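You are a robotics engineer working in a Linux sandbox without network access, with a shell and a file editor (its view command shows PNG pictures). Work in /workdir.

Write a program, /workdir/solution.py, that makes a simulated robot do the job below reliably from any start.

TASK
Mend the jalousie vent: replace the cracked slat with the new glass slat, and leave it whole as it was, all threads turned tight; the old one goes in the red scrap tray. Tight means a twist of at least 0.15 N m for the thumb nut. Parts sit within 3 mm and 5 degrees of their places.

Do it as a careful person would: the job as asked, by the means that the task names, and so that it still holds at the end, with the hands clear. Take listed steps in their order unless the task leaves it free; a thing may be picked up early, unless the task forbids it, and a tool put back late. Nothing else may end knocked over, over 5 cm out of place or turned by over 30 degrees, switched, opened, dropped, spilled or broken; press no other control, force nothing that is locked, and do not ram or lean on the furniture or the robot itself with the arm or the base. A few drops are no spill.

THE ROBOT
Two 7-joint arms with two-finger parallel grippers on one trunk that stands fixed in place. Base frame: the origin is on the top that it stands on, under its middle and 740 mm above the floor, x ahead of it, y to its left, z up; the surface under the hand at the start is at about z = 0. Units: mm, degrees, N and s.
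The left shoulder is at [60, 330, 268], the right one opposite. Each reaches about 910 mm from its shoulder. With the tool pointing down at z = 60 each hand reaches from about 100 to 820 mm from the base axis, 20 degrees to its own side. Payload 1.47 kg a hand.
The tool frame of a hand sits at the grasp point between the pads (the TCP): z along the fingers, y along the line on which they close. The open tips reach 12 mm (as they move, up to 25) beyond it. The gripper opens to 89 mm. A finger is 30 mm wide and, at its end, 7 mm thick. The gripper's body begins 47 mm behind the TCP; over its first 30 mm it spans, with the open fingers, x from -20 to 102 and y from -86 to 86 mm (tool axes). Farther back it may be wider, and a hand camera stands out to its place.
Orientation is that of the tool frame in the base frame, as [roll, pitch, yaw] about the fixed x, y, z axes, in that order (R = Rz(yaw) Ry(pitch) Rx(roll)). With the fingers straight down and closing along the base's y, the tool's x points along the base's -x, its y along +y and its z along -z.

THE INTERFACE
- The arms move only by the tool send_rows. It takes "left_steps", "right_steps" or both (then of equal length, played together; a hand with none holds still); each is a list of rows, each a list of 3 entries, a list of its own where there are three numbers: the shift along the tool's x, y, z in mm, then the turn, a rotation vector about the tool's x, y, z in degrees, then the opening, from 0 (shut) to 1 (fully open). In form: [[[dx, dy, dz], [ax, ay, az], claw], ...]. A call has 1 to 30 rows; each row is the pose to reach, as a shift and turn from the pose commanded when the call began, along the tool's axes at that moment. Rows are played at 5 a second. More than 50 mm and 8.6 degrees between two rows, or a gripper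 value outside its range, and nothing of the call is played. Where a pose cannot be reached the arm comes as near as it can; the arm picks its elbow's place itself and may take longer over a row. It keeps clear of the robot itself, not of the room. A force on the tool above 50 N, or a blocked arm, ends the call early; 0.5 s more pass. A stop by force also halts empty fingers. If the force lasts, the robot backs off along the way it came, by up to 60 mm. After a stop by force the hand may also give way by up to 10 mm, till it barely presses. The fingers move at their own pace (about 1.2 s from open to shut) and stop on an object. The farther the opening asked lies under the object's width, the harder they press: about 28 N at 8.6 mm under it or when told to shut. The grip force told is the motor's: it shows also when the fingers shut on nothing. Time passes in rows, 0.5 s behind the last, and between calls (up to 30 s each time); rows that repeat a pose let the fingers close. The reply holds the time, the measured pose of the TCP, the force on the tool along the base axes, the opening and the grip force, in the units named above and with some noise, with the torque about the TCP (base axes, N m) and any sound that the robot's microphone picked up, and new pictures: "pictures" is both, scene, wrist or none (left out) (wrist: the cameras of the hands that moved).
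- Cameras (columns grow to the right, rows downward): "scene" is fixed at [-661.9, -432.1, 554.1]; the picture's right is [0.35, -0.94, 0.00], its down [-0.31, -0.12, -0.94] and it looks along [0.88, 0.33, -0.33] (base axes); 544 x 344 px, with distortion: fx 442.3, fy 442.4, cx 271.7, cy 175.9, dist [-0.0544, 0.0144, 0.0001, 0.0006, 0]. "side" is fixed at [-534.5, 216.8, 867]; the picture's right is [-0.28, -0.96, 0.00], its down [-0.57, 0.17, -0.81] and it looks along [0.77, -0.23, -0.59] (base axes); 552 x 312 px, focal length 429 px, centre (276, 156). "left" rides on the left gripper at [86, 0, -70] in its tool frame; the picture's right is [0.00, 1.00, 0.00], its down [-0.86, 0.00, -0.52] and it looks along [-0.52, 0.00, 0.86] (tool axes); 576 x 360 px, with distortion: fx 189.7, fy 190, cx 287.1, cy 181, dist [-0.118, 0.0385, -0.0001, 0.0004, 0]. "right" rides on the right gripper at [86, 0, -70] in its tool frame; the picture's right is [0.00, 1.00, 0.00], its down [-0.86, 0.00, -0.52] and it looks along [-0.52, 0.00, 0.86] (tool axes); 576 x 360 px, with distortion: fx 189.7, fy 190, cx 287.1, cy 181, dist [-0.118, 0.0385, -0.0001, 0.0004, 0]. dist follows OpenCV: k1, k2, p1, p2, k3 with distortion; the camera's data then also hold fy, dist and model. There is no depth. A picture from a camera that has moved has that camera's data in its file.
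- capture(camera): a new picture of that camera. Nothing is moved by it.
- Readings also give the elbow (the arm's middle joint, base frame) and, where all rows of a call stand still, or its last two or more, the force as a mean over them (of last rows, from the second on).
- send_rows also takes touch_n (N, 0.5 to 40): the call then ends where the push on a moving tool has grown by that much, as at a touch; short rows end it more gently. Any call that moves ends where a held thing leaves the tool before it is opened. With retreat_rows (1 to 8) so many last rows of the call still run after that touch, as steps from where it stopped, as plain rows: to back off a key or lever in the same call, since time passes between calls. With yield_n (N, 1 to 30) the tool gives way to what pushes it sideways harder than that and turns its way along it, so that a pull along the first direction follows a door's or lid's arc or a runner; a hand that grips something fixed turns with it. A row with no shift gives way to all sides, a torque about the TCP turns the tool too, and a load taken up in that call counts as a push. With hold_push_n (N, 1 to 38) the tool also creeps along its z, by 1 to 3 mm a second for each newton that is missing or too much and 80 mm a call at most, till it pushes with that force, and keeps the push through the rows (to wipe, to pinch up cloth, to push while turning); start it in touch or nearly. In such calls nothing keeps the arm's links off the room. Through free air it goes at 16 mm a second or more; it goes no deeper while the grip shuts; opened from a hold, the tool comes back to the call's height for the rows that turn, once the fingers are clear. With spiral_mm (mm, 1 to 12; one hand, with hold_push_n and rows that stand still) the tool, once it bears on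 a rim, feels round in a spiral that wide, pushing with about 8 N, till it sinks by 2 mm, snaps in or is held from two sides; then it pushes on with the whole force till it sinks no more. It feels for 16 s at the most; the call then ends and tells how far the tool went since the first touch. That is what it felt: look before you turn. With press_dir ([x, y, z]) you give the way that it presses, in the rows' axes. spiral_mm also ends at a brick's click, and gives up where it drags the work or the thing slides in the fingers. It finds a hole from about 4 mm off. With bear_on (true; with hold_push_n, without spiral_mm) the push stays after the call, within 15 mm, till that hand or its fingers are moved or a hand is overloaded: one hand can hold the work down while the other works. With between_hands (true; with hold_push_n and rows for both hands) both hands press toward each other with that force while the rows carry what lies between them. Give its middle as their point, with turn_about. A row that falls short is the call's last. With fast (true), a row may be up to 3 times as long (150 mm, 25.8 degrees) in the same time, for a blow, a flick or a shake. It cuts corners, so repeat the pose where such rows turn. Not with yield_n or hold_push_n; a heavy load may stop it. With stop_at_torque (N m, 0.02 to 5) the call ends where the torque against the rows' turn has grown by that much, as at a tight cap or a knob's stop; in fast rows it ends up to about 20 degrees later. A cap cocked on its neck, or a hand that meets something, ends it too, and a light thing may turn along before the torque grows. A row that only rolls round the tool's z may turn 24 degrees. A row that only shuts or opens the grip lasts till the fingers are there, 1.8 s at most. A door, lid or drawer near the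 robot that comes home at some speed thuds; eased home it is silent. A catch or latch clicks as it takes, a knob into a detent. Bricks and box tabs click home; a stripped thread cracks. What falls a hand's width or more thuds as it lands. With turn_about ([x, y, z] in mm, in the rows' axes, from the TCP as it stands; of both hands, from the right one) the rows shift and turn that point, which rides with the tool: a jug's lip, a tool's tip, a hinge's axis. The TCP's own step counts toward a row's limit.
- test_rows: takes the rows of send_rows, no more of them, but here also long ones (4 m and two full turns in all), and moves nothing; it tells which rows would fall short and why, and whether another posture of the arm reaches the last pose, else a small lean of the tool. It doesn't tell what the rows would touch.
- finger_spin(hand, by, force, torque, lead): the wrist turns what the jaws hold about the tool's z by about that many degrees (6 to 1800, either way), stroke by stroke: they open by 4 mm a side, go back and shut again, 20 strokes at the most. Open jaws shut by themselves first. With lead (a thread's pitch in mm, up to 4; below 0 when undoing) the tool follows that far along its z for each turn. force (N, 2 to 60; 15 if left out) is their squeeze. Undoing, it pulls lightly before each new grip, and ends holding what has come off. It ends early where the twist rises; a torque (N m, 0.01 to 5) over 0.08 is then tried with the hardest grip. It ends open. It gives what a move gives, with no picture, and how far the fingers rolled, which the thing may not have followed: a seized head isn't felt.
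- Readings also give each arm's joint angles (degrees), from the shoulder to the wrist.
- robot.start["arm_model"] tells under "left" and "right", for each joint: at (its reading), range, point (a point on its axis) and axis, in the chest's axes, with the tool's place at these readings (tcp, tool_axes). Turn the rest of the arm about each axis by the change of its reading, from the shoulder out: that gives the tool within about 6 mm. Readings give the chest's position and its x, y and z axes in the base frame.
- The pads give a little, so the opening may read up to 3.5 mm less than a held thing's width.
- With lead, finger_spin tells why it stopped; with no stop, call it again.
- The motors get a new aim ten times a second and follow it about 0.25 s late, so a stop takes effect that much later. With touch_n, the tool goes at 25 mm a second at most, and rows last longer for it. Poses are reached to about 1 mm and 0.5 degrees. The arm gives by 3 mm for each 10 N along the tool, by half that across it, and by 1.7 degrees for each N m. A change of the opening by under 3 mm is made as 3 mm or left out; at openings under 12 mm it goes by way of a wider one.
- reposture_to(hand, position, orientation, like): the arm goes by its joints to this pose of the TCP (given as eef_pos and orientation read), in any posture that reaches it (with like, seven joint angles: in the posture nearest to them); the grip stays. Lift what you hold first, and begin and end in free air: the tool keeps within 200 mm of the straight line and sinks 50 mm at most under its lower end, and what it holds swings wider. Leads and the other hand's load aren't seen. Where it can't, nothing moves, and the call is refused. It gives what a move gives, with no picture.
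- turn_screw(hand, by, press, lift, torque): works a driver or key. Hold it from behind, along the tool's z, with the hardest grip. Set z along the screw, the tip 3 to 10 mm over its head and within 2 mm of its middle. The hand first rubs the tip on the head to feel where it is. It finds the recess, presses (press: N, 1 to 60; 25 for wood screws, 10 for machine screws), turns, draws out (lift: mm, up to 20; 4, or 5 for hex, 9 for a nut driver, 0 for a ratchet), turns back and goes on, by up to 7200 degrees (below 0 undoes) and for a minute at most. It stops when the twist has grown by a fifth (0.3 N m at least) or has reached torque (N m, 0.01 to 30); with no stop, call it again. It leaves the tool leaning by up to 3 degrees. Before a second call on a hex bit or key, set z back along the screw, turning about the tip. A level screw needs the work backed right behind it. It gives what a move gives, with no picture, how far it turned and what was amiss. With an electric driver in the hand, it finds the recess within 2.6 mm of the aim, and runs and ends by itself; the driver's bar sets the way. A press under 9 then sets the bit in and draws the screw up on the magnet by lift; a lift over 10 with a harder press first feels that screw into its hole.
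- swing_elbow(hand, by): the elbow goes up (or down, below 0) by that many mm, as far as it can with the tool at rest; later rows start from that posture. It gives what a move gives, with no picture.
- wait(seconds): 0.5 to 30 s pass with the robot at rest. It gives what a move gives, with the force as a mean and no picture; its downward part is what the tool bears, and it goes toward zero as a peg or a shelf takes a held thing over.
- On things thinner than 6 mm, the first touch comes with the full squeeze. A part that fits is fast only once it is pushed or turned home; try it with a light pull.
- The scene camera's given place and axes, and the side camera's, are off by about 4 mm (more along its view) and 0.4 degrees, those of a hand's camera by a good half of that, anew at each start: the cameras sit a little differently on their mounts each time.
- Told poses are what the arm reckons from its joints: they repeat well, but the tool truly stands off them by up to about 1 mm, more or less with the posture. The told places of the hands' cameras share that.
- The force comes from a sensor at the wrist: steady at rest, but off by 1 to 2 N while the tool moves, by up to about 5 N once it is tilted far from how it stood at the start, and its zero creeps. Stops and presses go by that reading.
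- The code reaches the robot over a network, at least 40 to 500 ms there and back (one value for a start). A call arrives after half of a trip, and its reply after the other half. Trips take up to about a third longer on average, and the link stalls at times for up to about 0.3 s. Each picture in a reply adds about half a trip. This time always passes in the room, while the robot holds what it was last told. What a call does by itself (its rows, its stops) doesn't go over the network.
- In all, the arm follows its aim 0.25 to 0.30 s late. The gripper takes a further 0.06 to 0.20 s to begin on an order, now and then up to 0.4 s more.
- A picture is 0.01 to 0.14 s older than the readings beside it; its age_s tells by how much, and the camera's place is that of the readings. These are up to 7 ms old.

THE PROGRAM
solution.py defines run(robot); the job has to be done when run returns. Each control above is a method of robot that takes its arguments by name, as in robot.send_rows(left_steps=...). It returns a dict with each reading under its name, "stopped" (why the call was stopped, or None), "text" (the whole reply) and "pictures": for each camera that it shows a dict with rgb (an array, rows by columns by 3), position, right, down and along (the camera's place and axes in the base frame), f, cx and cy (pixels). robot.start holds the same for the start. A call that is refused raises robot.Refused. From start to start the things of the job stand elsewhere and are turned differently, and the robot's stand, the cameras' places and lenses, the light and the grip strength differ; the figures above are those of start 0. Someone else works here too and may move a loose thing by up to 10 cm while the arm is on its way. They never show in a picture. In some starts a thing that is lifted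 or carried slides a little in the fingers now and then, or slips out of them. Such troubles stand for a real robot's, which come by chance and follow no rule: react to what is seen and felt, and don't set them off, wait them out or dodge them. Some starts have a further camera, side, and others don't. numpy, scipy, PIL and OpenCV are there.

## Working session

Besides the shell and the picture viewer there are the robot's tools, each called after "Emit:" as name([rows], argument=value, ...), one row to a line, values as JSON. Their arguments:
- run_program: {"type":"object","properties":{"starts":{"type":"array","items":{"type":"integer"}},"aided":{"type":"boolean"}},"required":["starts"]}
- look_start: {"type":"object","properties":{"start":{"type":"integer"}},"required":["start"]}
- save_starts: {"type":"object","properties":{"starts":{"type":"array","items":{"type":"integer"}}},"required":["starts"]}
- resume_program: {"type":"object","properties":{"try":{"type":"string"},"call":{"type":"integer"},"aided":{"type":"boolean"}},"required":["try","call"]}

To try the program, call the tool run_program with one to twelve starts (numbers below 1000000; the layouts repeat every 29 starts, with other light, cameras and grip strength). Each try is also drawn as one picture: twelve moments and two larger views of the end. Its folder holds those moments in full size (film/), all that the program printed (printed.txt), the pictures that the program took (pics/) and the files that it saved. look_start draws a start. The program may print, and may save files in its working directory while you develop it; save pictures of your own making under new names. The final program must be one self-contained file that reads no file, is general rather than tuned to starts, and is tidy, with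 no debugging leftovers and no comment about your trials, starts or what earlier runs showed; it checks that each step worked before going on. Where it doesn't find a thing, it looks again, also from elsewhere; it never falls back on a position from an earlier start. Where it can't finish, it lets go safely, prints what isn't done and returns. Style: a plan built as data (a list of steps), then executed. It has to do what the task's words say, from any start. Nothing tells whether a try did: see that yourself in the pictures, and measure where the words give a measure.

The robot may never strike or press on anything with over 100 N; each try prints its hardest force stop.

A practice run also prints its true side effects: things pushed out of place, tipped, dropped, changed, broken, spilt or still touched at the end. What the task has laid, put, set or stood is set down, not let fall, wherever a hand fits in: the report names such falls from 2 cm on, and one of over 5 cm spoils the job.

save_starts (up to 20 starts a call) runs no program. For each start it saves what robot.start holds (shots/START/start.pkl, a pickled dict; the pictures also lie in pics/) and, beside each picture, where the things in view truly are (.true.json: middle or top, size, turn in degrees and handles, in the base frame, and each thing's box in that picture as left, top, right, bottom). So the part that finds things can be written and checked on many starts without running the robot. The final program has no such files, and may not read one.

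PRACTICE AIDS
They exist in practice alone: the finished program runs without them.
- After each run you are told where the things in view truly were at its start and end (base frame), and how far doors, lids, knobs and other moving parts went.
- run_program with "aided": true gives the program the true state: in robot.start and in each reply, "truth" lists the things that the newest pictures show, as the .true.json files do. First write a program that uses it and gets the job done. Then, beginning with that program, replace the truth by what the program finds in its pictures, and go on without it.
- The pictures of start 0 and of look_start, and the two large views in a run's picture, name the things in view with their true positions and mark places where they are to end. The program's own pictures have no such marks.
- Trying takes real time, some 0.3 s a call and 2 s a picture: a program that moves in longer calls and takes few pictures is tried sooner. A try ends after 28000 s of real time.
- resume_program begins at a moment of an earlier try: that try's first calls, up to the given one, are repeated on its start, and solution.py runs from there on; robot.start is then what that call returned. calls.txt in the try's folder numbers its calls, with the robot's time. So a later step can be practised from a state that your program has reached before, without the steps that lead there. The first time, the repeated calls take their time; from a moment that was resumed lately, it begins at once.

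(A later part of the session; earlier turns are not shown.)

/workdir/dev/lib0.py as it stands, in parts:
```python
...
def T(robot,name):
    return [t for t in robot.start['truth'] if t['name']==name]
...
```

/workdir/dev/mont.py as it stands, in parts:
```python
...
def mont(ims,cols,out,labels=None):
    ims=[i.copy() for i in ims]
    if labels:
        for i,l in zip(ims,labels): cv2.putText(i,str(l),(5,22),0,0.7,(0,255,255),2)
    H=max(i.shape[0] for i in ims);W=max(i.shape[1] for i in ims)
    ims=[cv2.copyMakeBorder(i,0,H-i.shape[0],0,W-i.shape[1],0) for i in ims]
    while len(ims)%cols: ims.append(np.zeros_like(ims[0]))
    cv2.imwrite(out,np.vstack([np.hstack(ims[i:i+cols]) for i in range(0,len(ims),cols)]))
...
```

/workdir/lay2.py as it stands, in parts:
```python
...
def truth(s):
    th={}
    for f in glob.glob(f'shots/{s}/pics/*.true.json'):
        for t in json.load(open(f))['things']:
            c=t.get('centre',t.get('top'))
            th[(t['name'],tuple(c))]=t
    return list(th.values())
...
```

View /workdir/view/m1.png

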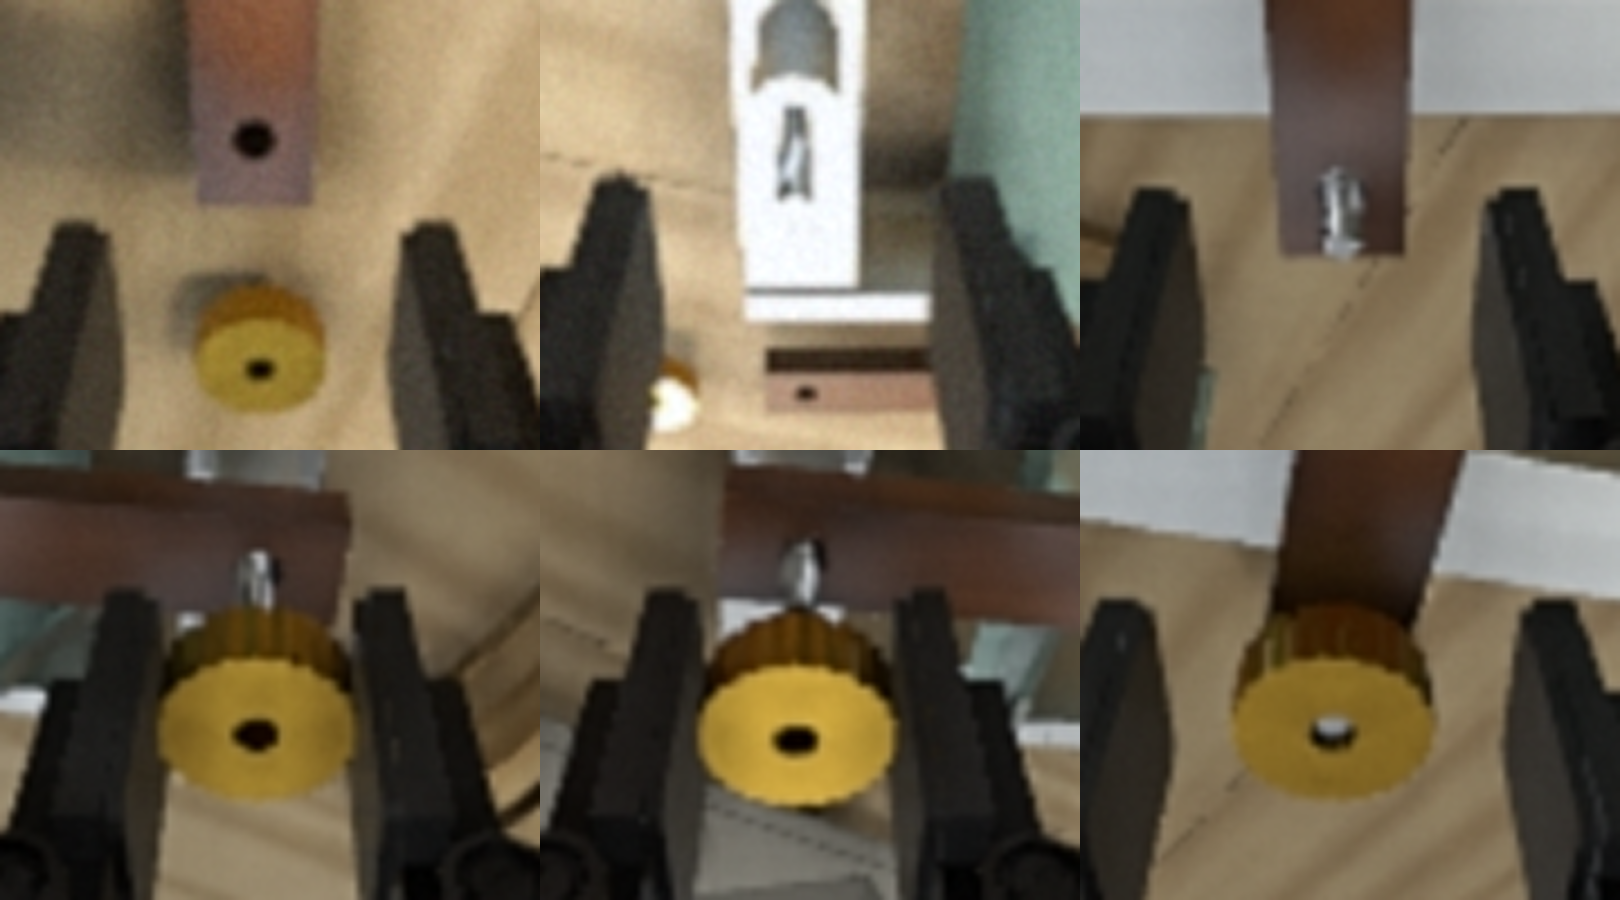

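View /workdir/view/m.png

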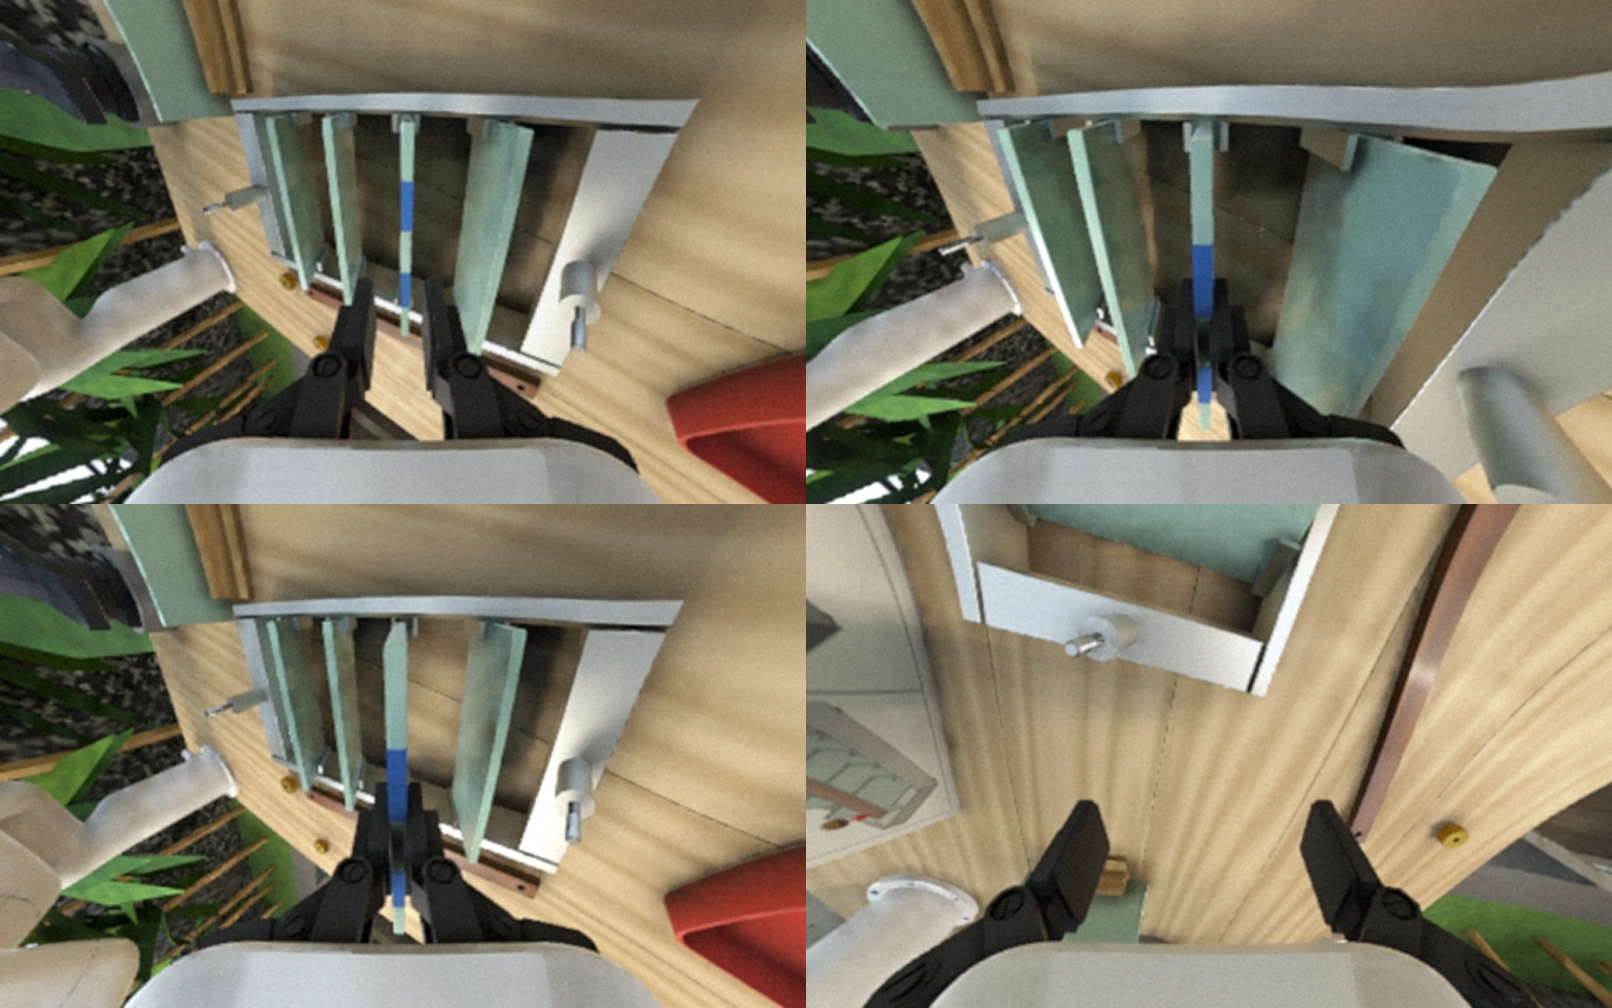

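```bash
cd /workdir; cat > dev/kin_test.py <<'E'
import pickle,numpy as np,sys
from scipy.spatial.transform import Rotation as Rot
np.set_printoptions(suppress=True,precision=1,linewidth=200)
def rod(a,t):
    K=np.array([[0,-a[2],a[1]],[a[2],0,-a[0]],[-a[1],a[0],0]]); return np.eye(3)+np.sin(t)*K+(1-np.cos(t))*K@K
class Arm:
    def __init__(s,st,h):
        m=st['arm_model'][h]; s.q0=np.radians(m['at']); s.P=np.array(m['point'])+st['chest position']; s.A=np.array(m['axis']); s.A/=np.linalg.norm(s.A,axis=1)[:,None]
        s.tcp=np.array(m['tcp'])+st['chest position']; s.R=np.array(m['tool_axes']).T; s.rng=np.radians(m['range'])
    def fk(s,q):
        R=np.eye(3); t=np.zeros(3); P=[];A=[]
        for i in range(7):
            P.append(R@s.P[i]+t); A.append(R@s.A[i])
            Ri=rod(s.A[i],q[i]-s.q0[i]); t=t+R@(s.P[i]-Ri@s.P[i]); R=R@Ri
        return R@s.tcp+t,R@s.R,np.array(P),np.array(A)
    def ik(s,q,p,R,W=1,n=30):
        q=q.copy()
        for _ in range(n):
            pc,Rc,P,A=s.fk(q); e=np.r_[(p-pc)/1000,Rot.from_matrix(R@Rc.T).as_rotvec()]
            if np.abs(e).max()<1e-5: break
            J=np.vstack([np.cross(A,pc-P).T/1000,A.T])
            q+=J.T@np.linalg.solve(J@J.T+1e-6*np.eye(6),e)
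        return q
if __name__=='__main__':
  for sn in (0,15):
    st=pickle.load(open(f'shots/{sn}/start.pkl','rb')); T=pickle.load(open(f'runs/006_start{sn}/trace.pkl','rb'))
    arms={h:Arm(st,h) for h in('left','right')}
    if sn==0:
        for h in arms:
            p,R,P,A=arms[h].fk(np.zeros(7)); print(h,p,R,P,A,sep='\n')
    for i,t in enumerate(T[:125]):
        h=t['h']; a=arms[h]; r=t['rep']
        if r['stopped'] or 'out of reach' in r['text']: continue
        q=np.radians(t['q0']); p0,R0,_,_=a.fk(q)
        pp=np.zeros(3);Rp=np.eye(3)
        for row in t['rows']:
            pn=np.array(row[0]);Rn=Rot.from_rotvec(row[1],degrees=True).as_matrix()
            w=Rot.from_matrix(Rp.T@Rn).as_rotvec()
            for k in (.25,.5,.75,1):
                q=a.ik(q,p0+R0@(pp+(pn-pp)*k),R0@Rp@Rot.from_rotvec(w*k).as_matrix())
            pp,Rp=pn,Rn
        qe=np.array(r[h+'_joint angles']); d=np.degrees(q)-qe
        fe=a.fk(np.radians(qe))[0]-r[h+'_eef_pos']
        if np.abs(d).max()>1.5 and not(12<i<26 or 38<i<52): print(sn,i,len(t['rows']),'q0',np.array(t['q0']).round(),'q1',qe.round(),'err',d,'fk',fe)
E
python3 dev/kin_test.py
```

```text
left
[ -41.1  330.2 1150.2]
[[-1. -0.  0.]
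 [ 0. -1. -0.]
 [ 0. -0.  1.]]
[[  59.9  330.1  267.9]
 [  59.9  330.1  267.9]
 [  60.   330.1  560.9]
 [ 112.4  330.1  560.9]
 [  34.9  330.2  903.5]
 [  34.9  330.2  903.5]
 [ -41.   330.1 1000.4]]
[[ 0.  0. -1.]
 [ 0.  1.  0.]
 [-0.  0. -1.]
 [ 0.  1.  0.]
 [-0.  0. -1.]
 [ 0.  1.  0.]
 [-0.  0. -1.]]
right
[ -41.  -329.8 1150.4]
[[-1.  0.  0.]
 [-0. -1.  0.]
 [ 0.  0.  1.]]
[[  59.9 -329.9  267.9]
 [  59.9 -329.9  267.9]
 [  59.9 -329.9  560.9]
 [ 112.4 -329.8  560.9]
 [  34.9 -329.8  903.5]
 [  34.9 -329.8  903.5]
 [ -41.  -329.8 1000.6]]
[[ 0.  0.  1.]
 [-0.  1.  0.]
 [ 0.  0.  1.]
 [-0.  1. -0.]
 [ 0.  0.  1.]
 [-0.  1. -0.]
 [ 0.  0.  1.]]
0 10 12 q0 [ 43. -13.   6. 150.   2.  43. 145.] q1 [  78.  -15.  -29.  150.  -11.   44. -109.] err [-2.3  0.3  2.3  0.   1.1 -0.1 -1. ] fk [-0.1  0.2 -0.2]
0 59 7 q0 [ 32. -30. -25. 153. -15.  56. -17.] q1 [ 47.   8.  -6. 120.   1.  51.  17.] err [ 2.6  0.  -2.2  0.3 -0.  -0.3 -0. ] fk [ 0.  -0.4 -0.4]
0 60 4 q0 [ 47.   8.  -6. 120.   1.  51.  17.] q1 [ 54. -15.  -5. 149.  -2.  46.  27.] err [-3.4 -0.1  3.3  0.1  1.3  0.  -1. ] fk [-0.4  0.2 -0. ]
0 73 3 q0 [ 35.  -5. -11. 152.  -2.  32.   1.] q1 [ 36. -19. -12. 146.  -5.  53.   4.] err [-2.2  0.3  2.2 -0.1  1.   0.2 -0.7] fk [ 0.3 -0.2  0.5]
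0 74 11 q0 [ 36. -19. -12. 146.  -5.  53.   4.] q1 [ 58. -16.  -9. 149.  -3.  47. -62.] err [ 1.7 -0.4 -1.9  0.1 -0.8 -0.   0.6] fk [-0.5  0.3 -0.2]
0 80 11 q0 [ 37.  62.  -4.  26.  10. 121. -77.] q1 [ 66.  43. -51. 120. -12. -22. -42.] err [-0.7 -0.5  1.3  0.   2.7  0.  -3.1] fk [-0.1 -0.4 -0.7]
0 86 7 q0 [ 77.  32. -60. 126. -12. -15. -47.] q1 [ 87.   4. -46. 114.   3.  64. -74.] err [ 4.1  0.4 -4.4  0.   0.8  0.1 -0.5] fk [ 0.4 -0.2 -0.1]
0 87 3 q0 [ 87.   4. -46. 114.   3.  64. -74.] q1 [ 78.  26. -43. 108.  22.  54. -89.] err [-1.7 -0.8  2.   0.1 -1.5 -0.5  0.9] fk [-0.4  0.4 -0.2]
0 93 8 q0 [127.  13. -88. 121.  15.  60.   7.] q1 [ 175.   67. -118.  141.   54.   88.  -56.] err [ 21.3 -25.3  -9.7   3.4 -19.5 -20.   17.1] fk [-0.2  0.5 -0. ]
0 98 2 q0 [ 175.   67. -108.  147.   63.   80.  -58.] q1 [ 170.   73. -121.  138.   55.   96.  -60.] err [ 4.9 -6.8 -0.3  0.9 -4.2 -6.   3.9] fk [-0.4  0.6 -0.1]
0 100 2 q0 [ 48.  65. -55.  27.  51. 128. -86.] q1 [ 57.  66. -60.  42.  51. 120. -93.] err [ 2.2 -0.2  0.7  4.7 -1.3 -2.8 -1.1] fk [ 0.1 -0.1  0.1]
0 103 2 q0 [ 64.  65. -60.  56.  48. 114. -97.] q1 [ 57.  67. -58.  43.  50. 118. -93.] err [-1.3  0.7  0.1 -2.2  0.5  1.8  0.6] fk [-0.1  0.5  0.2]
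0 105 12 q0 [ 51.  66. -55.  31.  49. 125. -88.] q1 [ 95.  60. -94. 112.  62.  82. -41.] err [ 0.1 -1.8  1.   0.1 -1.6 -1.6  0.8] fk [-0.6  0.8 -0.4]
0 118 12 q0 [ 143.   69. -125.  155.   50.   84.  -51.] q1 [ 146.   68. -113.  141.   58.   86.   62.] err [-8.9 18.4 -2.1 -1.7  9.5 16.9 -7.2] fk [0.1 0.5 0.2]
0 119 3 q0 [ 146.   68. -113.  141.   58.   86.   62.] q1 [ 147.   66. -109.  143.   61.   81.   62.] err [-0.8  2.1 -0.  -0.2  1.2  1.8 -0.7] fk [-0.1  0.4 -0. ]
0 121 2 q0 [ 147.   66. -107.  144.   62.   80.   62.] q1 [ 146.   67. -107.  144.   62.   81.   99.] err [-1.8  4.9 -0.2 -0.3  2.7  4.3 -2. ] fk [ 0.3  0.4 -0. ]
0 123 12 q0 [ 146.   67. -107.  143.   62.   81.  175.] q1 [ 164.   34. -115.  147.   38.   56.  -71.] err [ 17.  -12.3 -15.6   1.2 -16.3  -6.7  12.8] fk [-0.  -0.1 -0.3]
0 124 12 q0 [ 164.   34. -115.  147.   38.   56.  -71.] q1 [ 147.   67. -107.  144.   62.   81.  175.] err [-5.1 13.6 -1.2 -1.   7.3 12.6 -5.2] fk [-0.   0.1 -0.1]
15 1 18 q0 [ 105.  -40.  -81.  101.  -40.   87. -150.] q1 [ 82. -13. -30. 137.  -8.  55.  22.] err [ 1.5 -0.5 -1.5  0.2 -0.3 -0.   0.1] fk [ 0.1  0.1 -0.2]
15 7 7 q0 [ 81.  -6. -31. 142.  -5.  43.  19.] q1 [ 75.  -6. -25. 142.  -4.  43. 150.] err [-2.   0.   2.  -0.2  0.3  0.1 -0.3] fk [-0.1 -0.3 -0.5]
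15 8 12 q0 [ 75.  -6. -25. 142.  -4.  43. 150.] q1 [  93.   -8.  -43.  142.   -8.   44. -111.] err [ 1.6 -0.1 -1.5 -0.  -0.2  0.   0.4] fk [ 0.1 -0.1 -0.2]
15 9 12 q0 [  93.   -8.  -43.  142.   -8.   44. -111.] q1 [ 68.  -6. -18. 143.  -3.  43. 149.] err [ 4.8 -0.2 -5.  -0.1 -0.8  0.3  0.5] fk [-0.   0.1 -0.3]
15 10 12 q0 [ 68.  -6. -18. 143.  -3.  43. 149.] q1 [  94.   -8.  -44.  142.   -8.   44. -111.] err [-7.9  0.8  8.   0.3  2.  -0.6 -1. ] fk [ 0.3  0.2 -0.1]
15 11 12 q0 [  94.   -8.  -44.  142.   -8.   44. -111.] q1 [ 70.  -6. -20. 142.  -3.  43. 150.] err [ 4.  -0.1 -4.1 -0.2 -1.   0.3  0.1] fk [0.2 0.4 0.3]
15 12 12 q0 [ 70.  -6. -20. 142.  -3.  43. 150.] q1 [  91.   -8.  -41.  142.   -7.   44. -112.] err [-2.5  0.2  2.6 -0.   0.9 -0.2 -0.1] fk [-0.4 -0.6 -0.6]
15 26 16 q0 [  94.  -11.  -43.  141.  -10.   47. -109.] q1 [ 76. -12. -25. 139.  -7.  53.  20.] err [ 1.7 -0.1 -1.9 -0.1 -0.2 -0.2  0.3] fk [-0.7  0.2 -0.6]
15 27 4 q0 [ 76. -12. -25. 139.  -7.  53.  20.] q1 [ 61. -43. -32. 158. -24.  62.  14.] err [-1.2  0.4  1.5  0.   0.8 -0.1 -0.7] fk [-0.2  0.3  0.1]
15 28 3 q0 [ 61. -43. -32. 158. -24.  62.  14.] q1 [ 65. -16. -43. 168. -24.  26.  10.] err [ 1.8 -0.2 -2.2  0.1 -1.6  0.   1.1] fk [-0.1  0.8  0.1]
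15 36 12 q0 [  41.   41.   -9.   76.    7.   63. -136.] q1 [ 67.  54. -52.  74.  42.  72. 111.] err [ 0.9  0.5 -1.6  0.3  1.3  0.3 -0.9] fk [-0.1  0.6 -0.1]
15 60 4 q0 [ 73.  16. -34. 114.  10.  53.  19.] q1 [ 79.  -8. -29. 142.  -6.  46.  41.] err [ 1.7 -0.2 -1.9  0.1 -0.5 -0.1  0.3] fk [-0.5  0.2 -0.1]
15 61 4 q0 [ 79.  -8. -29. 142.  -6.  46.  41.] q1 [ 73.  17. -35. 114.  12.  52.  18.] err [-1.8 -0.4  2.1  0.  -1.  -0.3  0.7] fk [-0.6  0.3 -0.1]
15 66 4 q0 [ 73.  14. -34. 112.   9.  56.  20.] q1 [ 62.   4. -40. 124.   3.  53.   6.] err [ 2.4  0.3 -2.4 -0.2  0.2  0.1 -0.2] fk [-0.2  0.8  0.3]
15 67 3 q0 [ 62.   4. -40. 124.   3.  53.   6.] q1 [ 58.  22. -35. 129.  22.  35.  -8.] err [-2.  -0.6  2.1  0.2 -1.6 -0.4  1.2] fk [-0.3  0.2 -0.3]
15 70 4 q0 [ 58.  23. -35. 129.  23.  34.  -8.] q1 [ 64.   4. -42. 124.   3.  53.   6.] err [ 1.7  0.4 -1.8 -0.2  0.5  0.1 -0.3] fk [-0.2  0.6  0.3]
15 74 11 q0 [ 61. -31. -33. 151. -20.  57.  29.] q1 [ 92. -10. -41. 141.  -9.  48. -47.] err [ 2.5 -0.8 -2.4  0.4 -1.1 -0.3  0.5] fk [-0.4 -0.4 -0.8]
15 76 14 q0 [ 39.  70. -29.  24.  35. 118. -76.] q1 [ 52.  56. -32.  63.  32.  98. -84.] err [ 1.6  0.7 -3.   0.1  2.2  0.6 -1.1] fk [0.2 0.3 0.1]
15 78 10 q0 [ 52.  56. -33.  63.  32.  98. -84.] q1 [ 26.  71.  34.  22. -19. 118. -62.] err [  5.1   2.5 -22.8  -7.3  18.8   2.6  -4.6] fk [-0.   0.1  0.6]
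15 81 1 q0 [ 34.  50.  -3.  77. -78.  26.  11.] q1 [ 34.  53.  -3.  73. -79.  25.  12.] err [-0.7  3.7 -0.1 -1.9 -0.1 -0.5  0.2] fk [0.2 0.3 0.4]
15 103 3 q0 [ 28.  53.  14.  56.   1.  98. -65.] q1 [ 29.  65.  13.  31.  -1. 111. -67.] err [ 0.3  0.9 -0.2 -1.7 -0.   0.8  0.1] fk [-0.3  0.1  0.7]
15 105 12 q0 [ 30.  67.  13.  24.  -1. 116. -66.] q1 [ 24.   6.  -2. 126.   0.  48.   9.] err [-2.1 -0.1  2.2 -0.  -0.9  0.2  0.8] fk [0.3 0.5 0.1]
```

```bash
cd /workdir
mkdir -p src; cat > src/10_geometry.py <<'E'


# ---------------------------------------------------------------- geometry

UP = np.array([0.0, 0.0, 1.0])


def vec(*values):
    return np.array(values, float)


def unit(v):
    return v / np.linalg.norm(v, axis=-1, keepdims=True)


def wrap(angle, period=360.0):
    return (angle + period / 2) % period - period / 2


def heading(v):
    return math.degrees(math.atan2(v[1], v[0]))


def shift(x=0.0, y=0.0, z=0.0):
    pose = np.eye(4)
    pose[:3, 3] = x, y, z
    return pose


def turn(x=0.0, y=0.0, z=0.0):
    """The pose that turns by a rotation vector, in degrees."""
    pose = np.eye(4)
    pose[:3, :3] = cv2.Rodrigues(np.radians(vec(x, y, z)))[0]
    return pose


def flat(x, y, yaw, z=0.0):
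    return shift(x, y, z) @ turn(z=yaw)


def nudge(six):
    return shift(*six[:3]) @ turn(*six[3:])


def six_of(pose):
    return np.r_[pose[:3, 3], Rotation.from_matrix(pose[:3, :3]).as_rotvec(degrees=True)]


def inverse(pose):
    return np.linalg.inv(pose)


def carry(pose, points):
    return np.asarray(points, float) @ pose[:3, :3].T + pose[:3, 3]


def raised(pose, height):
    return shift(z=height) @ pose


def yaw_of(pose):
    return heading(pose[:3, 0])


def between(start, end, most_mm, most_degrees):
    """Evenly spaced poses on the straight way from start to end, without the start."""
    step = six_of(inverse(start) @ end)
    count = max(1, math.ceil(np.linalg.norm(step[:3]) / most_mm), math.ceil(np.linalg.norm(step[3:]) / most_degrees))
    return [start @ nudge(step * k / count) for k in range(1, count + 1)]


def lattice(xs, ys, zs):
    return np.array(list(itertools.product(np.atleast_1d(xs), np.atleast_1d(ys), np.atleast_1d(zs))), float)


DOWN = turn(x=180)
E
cat > src/00_head.py <<'E'
"""Mend the jalousie vent: swap the cracked slat for the new one and fasten the keeper bar again."""
import itertools
import math

import cv2
import numpy as np
from scipy import ndimage
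from scipy.optimize import least_squares
from scipy.spatial.transform import Rotation
E
cat > dev/arm0.py <<'E'
class Arm:
    def __init__(self, start, hand):
        model = start["arm_model"][hand]
        chest = np.eye(4)
        chest[:3, :3], chest[:3, 3] = np.array(start["chest axes"]).T, start["chest position"]
        self.limits = np.array(model["range"])
        self.points = carry(chest, model["point"])
        self.axes = unit(np.array(model["axis"]) @ chest[:3, :3].T)
        tool = np.eye(4)
        tool[:3, :3], tool[:3, 3] = np.array(model["tool_axes"]).T, model["tcp"]
        links = self.links(-np.array([model["at"]]))[0]
        self.tool = links[7] @ chest @ tool
        self.points = np.array([carry(links[i], self.points[i]) for i in range(7)])
        self.axes = np.array([links[i][:3, :3] @ self.axes[i] for i in range(7)])
    def links(self, joints):
        rot = Rotation.from_rotvec((np.radians(joints)[..., None] * self.axes).reshape(-1, 3)).as_matrix().reshape(-1, 7, 3, 3)
        step = np.tile(np.eye(4), (len(rot), 8, 1, 1))
        step[:, 1:, :3, :3] = rot
        step[:, 1:, :3, 3] = self.points - np.einsum("njab,jb->nja", rot, self.points)
        for i in range(2, 8):
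            step[:, i] = step[:, i - 1] @ step[:, i]
        return step
E
cat > dev/carve.py <<'E'
# space-carve the links from the fixed cameras: keep voxels that never project on wood / dark background
import sys,pickle
exec(open('src/00_head.py').read()+open('src/10_geometry.py').read()+open('dev/arm0.py').read())
sys.path.insert(0,'dev'); from mont import mont
def proj(p,X):
    d=X-p['position']; z=d@p['along']; x=d@p['right']/z; y=d@p['down']/z
    k=p.get('dist',np.zeros(5)); r=x*x+y*y; s=1+k[0]*r+k[1]*r*r
    return np.stack([p['f']*x*s+p['cx'],p.get('fy',p['f'])*y*s+p['cy']],-1),z
SPH=[(0,0,0,10,66),(0,0,0,80,50),(0,0,0,150,50),(1,0,0,210,52),(1,0,0,268,56),(2,0,68,268,58),(2,0,62,340,54),(2,0,20,410,52),(3,0,0,480,48),(3,35,0,545,52),(4,52,60,561,52),(4,10,45,620,50),(4,-25,0,690,44),(5,-25,0,760,42),(5,-25,-20,830,44),(5,-25,-40,903,44),(6,-25,20,903,44),(6,-101,0,903,48),(6,-101,0,970,42)]
ims=[]
for s,c in [(0,'scene'),(0,'side'),(7,'side'),(18,'scene'),(10,'side'),(4,'side')]:
    st=pickle.load(open(f'shots/{s}/start.pkl','rb')); p=st['pictures'][c]; S=1.5
    im=cv2.resize(p['rgb'][:,:,::-1],None,fx=S,fy=S,interpolation=cv2.INTER_CUBIC)
    for h,sg in(('left',1),('right',-1)):
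        a=Arm(st,h); L=a.links(np.array([st[h+'_joint angles']]))[0]
        for l,x,y,z,r in SPH:
            X=carry(L[l],[60+x,330*sg+y*(1 if len(sys.argv)<2 else int(sys.argv[1])*(-sg if sys.argv[2]=='m' else 1)),z]); u,d=proj(p,X)
            if d>100: cv2.circle(im,tuple(((u+.5)*S).astype(int)),int(r*p['f']/d*S),[(255,0,0),(0,160,0),(0,0,255),(255,0,255),(0,160,255),(200,200,0),(0,0,0)][l],1,cv2.LINE_AA)
    ims.append(im)
mont(ims,2,'view/m.png')
E
python3 dev/carve.py 1 m
```

```text
(no output)
```

View /workdir/view/m.png

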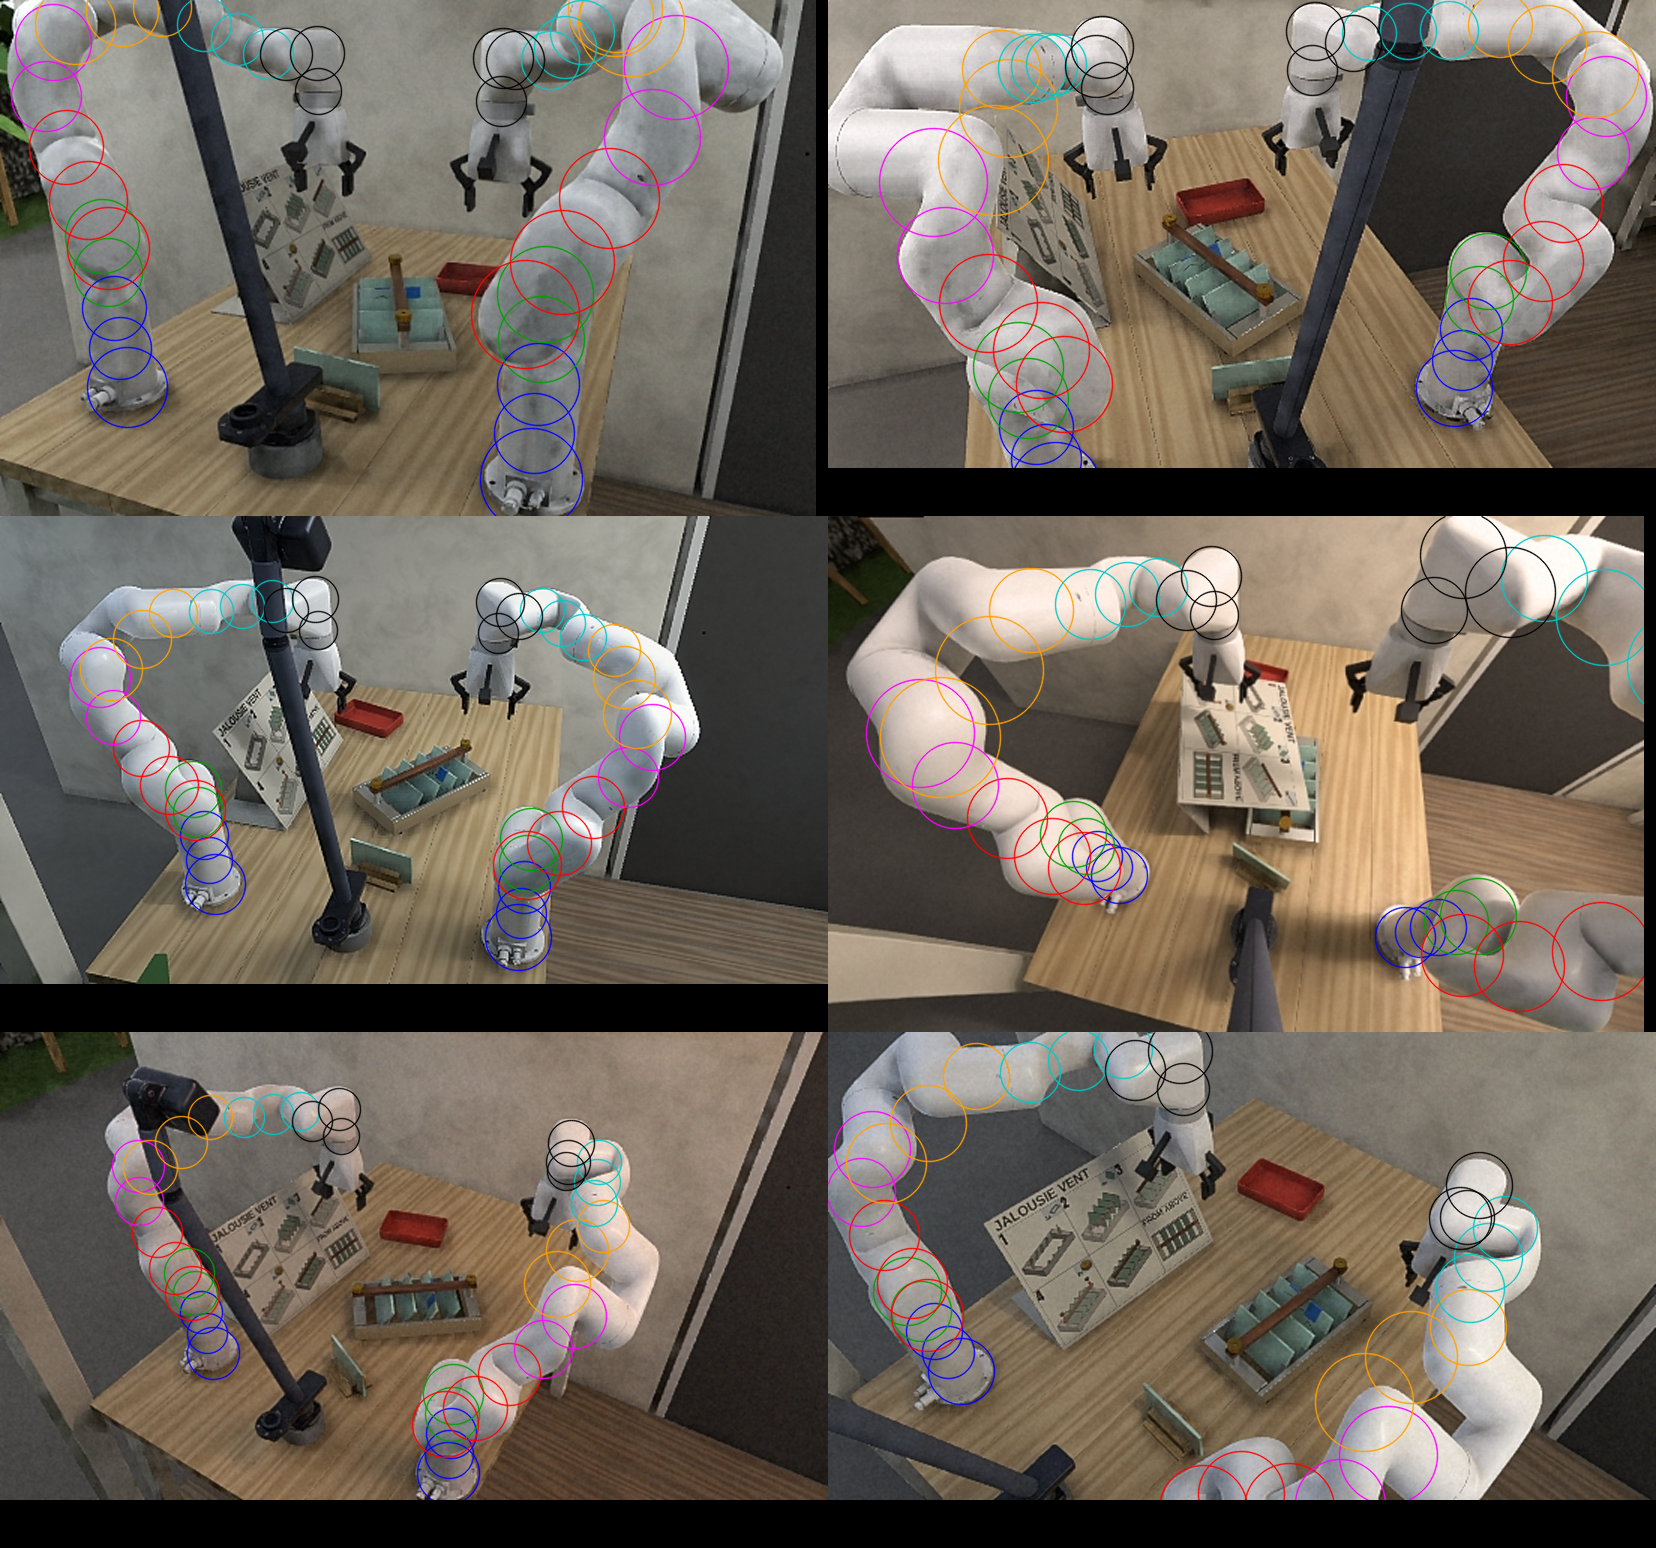

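```bash
cd /workdir; python3 - <<'E'
import re
s=open('dev/carve.py').read()
s=re.sub(r'SPH=.*\n','''SPH=[(0,0,0,10,66),(0,0,0,80,50),(0,0,0,150,50),(1,0,0,210,52),(1,0,0,268,56),(2,0,80,268,58),(2,0,72,340,54),(2,0,25,410,52),(3,0,0,480,48),(3,40,0,550,54),(4,52,-85,561,52),(4,10,-75,615,50),(4,-25,-15,660,48),(4,-25,0,720,44),(5,-25,0,780,44),(5,-25,0,840,44),(5,-25,-25,903,44),(6,-50,20,903,44),(6,-101,0,895,46),(6,-101,0,970,42)]
TOOL=[(0,0,-140,44),(0,0,-100,48),(0,28,-75,34),(0,-28,-75,34),(86,0,-72,20),(55,0,-110,14),(0,65,-45,22),(0,-65,-45,22),(0,50,-5,16),(0,-50,-5,16),(-40,0,-105,26)]
MAST=[(0,0,25,48),(0,0,70,42),(55,0,100,26),(-70,0,100,34),(0,0,105,30)]+[(-5-0.13*(z-100),0,z,22) for z in range(160,760,60)]+[(-50,0,760,70)]
''',s)
s=s.replace("    ims.append(im)","""        for x,y,z,r in TOOL:
            u,d=proj(p,carry(L[7]@a.tool,[x,y,z])); cv2.circle(im,tuple(((u+.5)*S).astype(int)),int(r*p['f']/d*S),(0,255,0),1,cv2.LINE_AA)
    for x,y,z,r in MAST:
        u,d=proj(p,vec(x,y,z))
        if d>100: cv2.circle(im,tuple(((u+.5)*S).astype(int)),int(r*p['f']/d*S),(0,255,255),1,cv2.LINE_AA)
    sys.path.insert(0,'.'); from lay2 import truth
    lf=[t for t in truth(s) if t['name']=='leaflet'][0]; Lp=flat(*lf['centre'][:2],lf['yaw'])
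    for P in ([[-210,-96,0],[210,-96,0],[210,38,265],[-210,38,265]],[[-210,-96,0],[210,-96,0],[210,96,0],[-210,96,0]]):
        u,d=proj(p,carry(Lp,P)); cv2.polylines(im,[((u+.5)*S).astype(np.int32)],True,(255,255,0),1,cv2.LINE_AA)
    ims.append(im)""").replace("[(0,'scene'),(0,'side'),(7,'side'),(18,'scene'),(10,'side'),(4,'side')]","[(0,'side'),(10,'side'),(15,'scene'),(2,'side')]")
open('dev/carve.py','w').write(s)
E
python3 dev/carve.py 1 m
```

```text
(no output)
```

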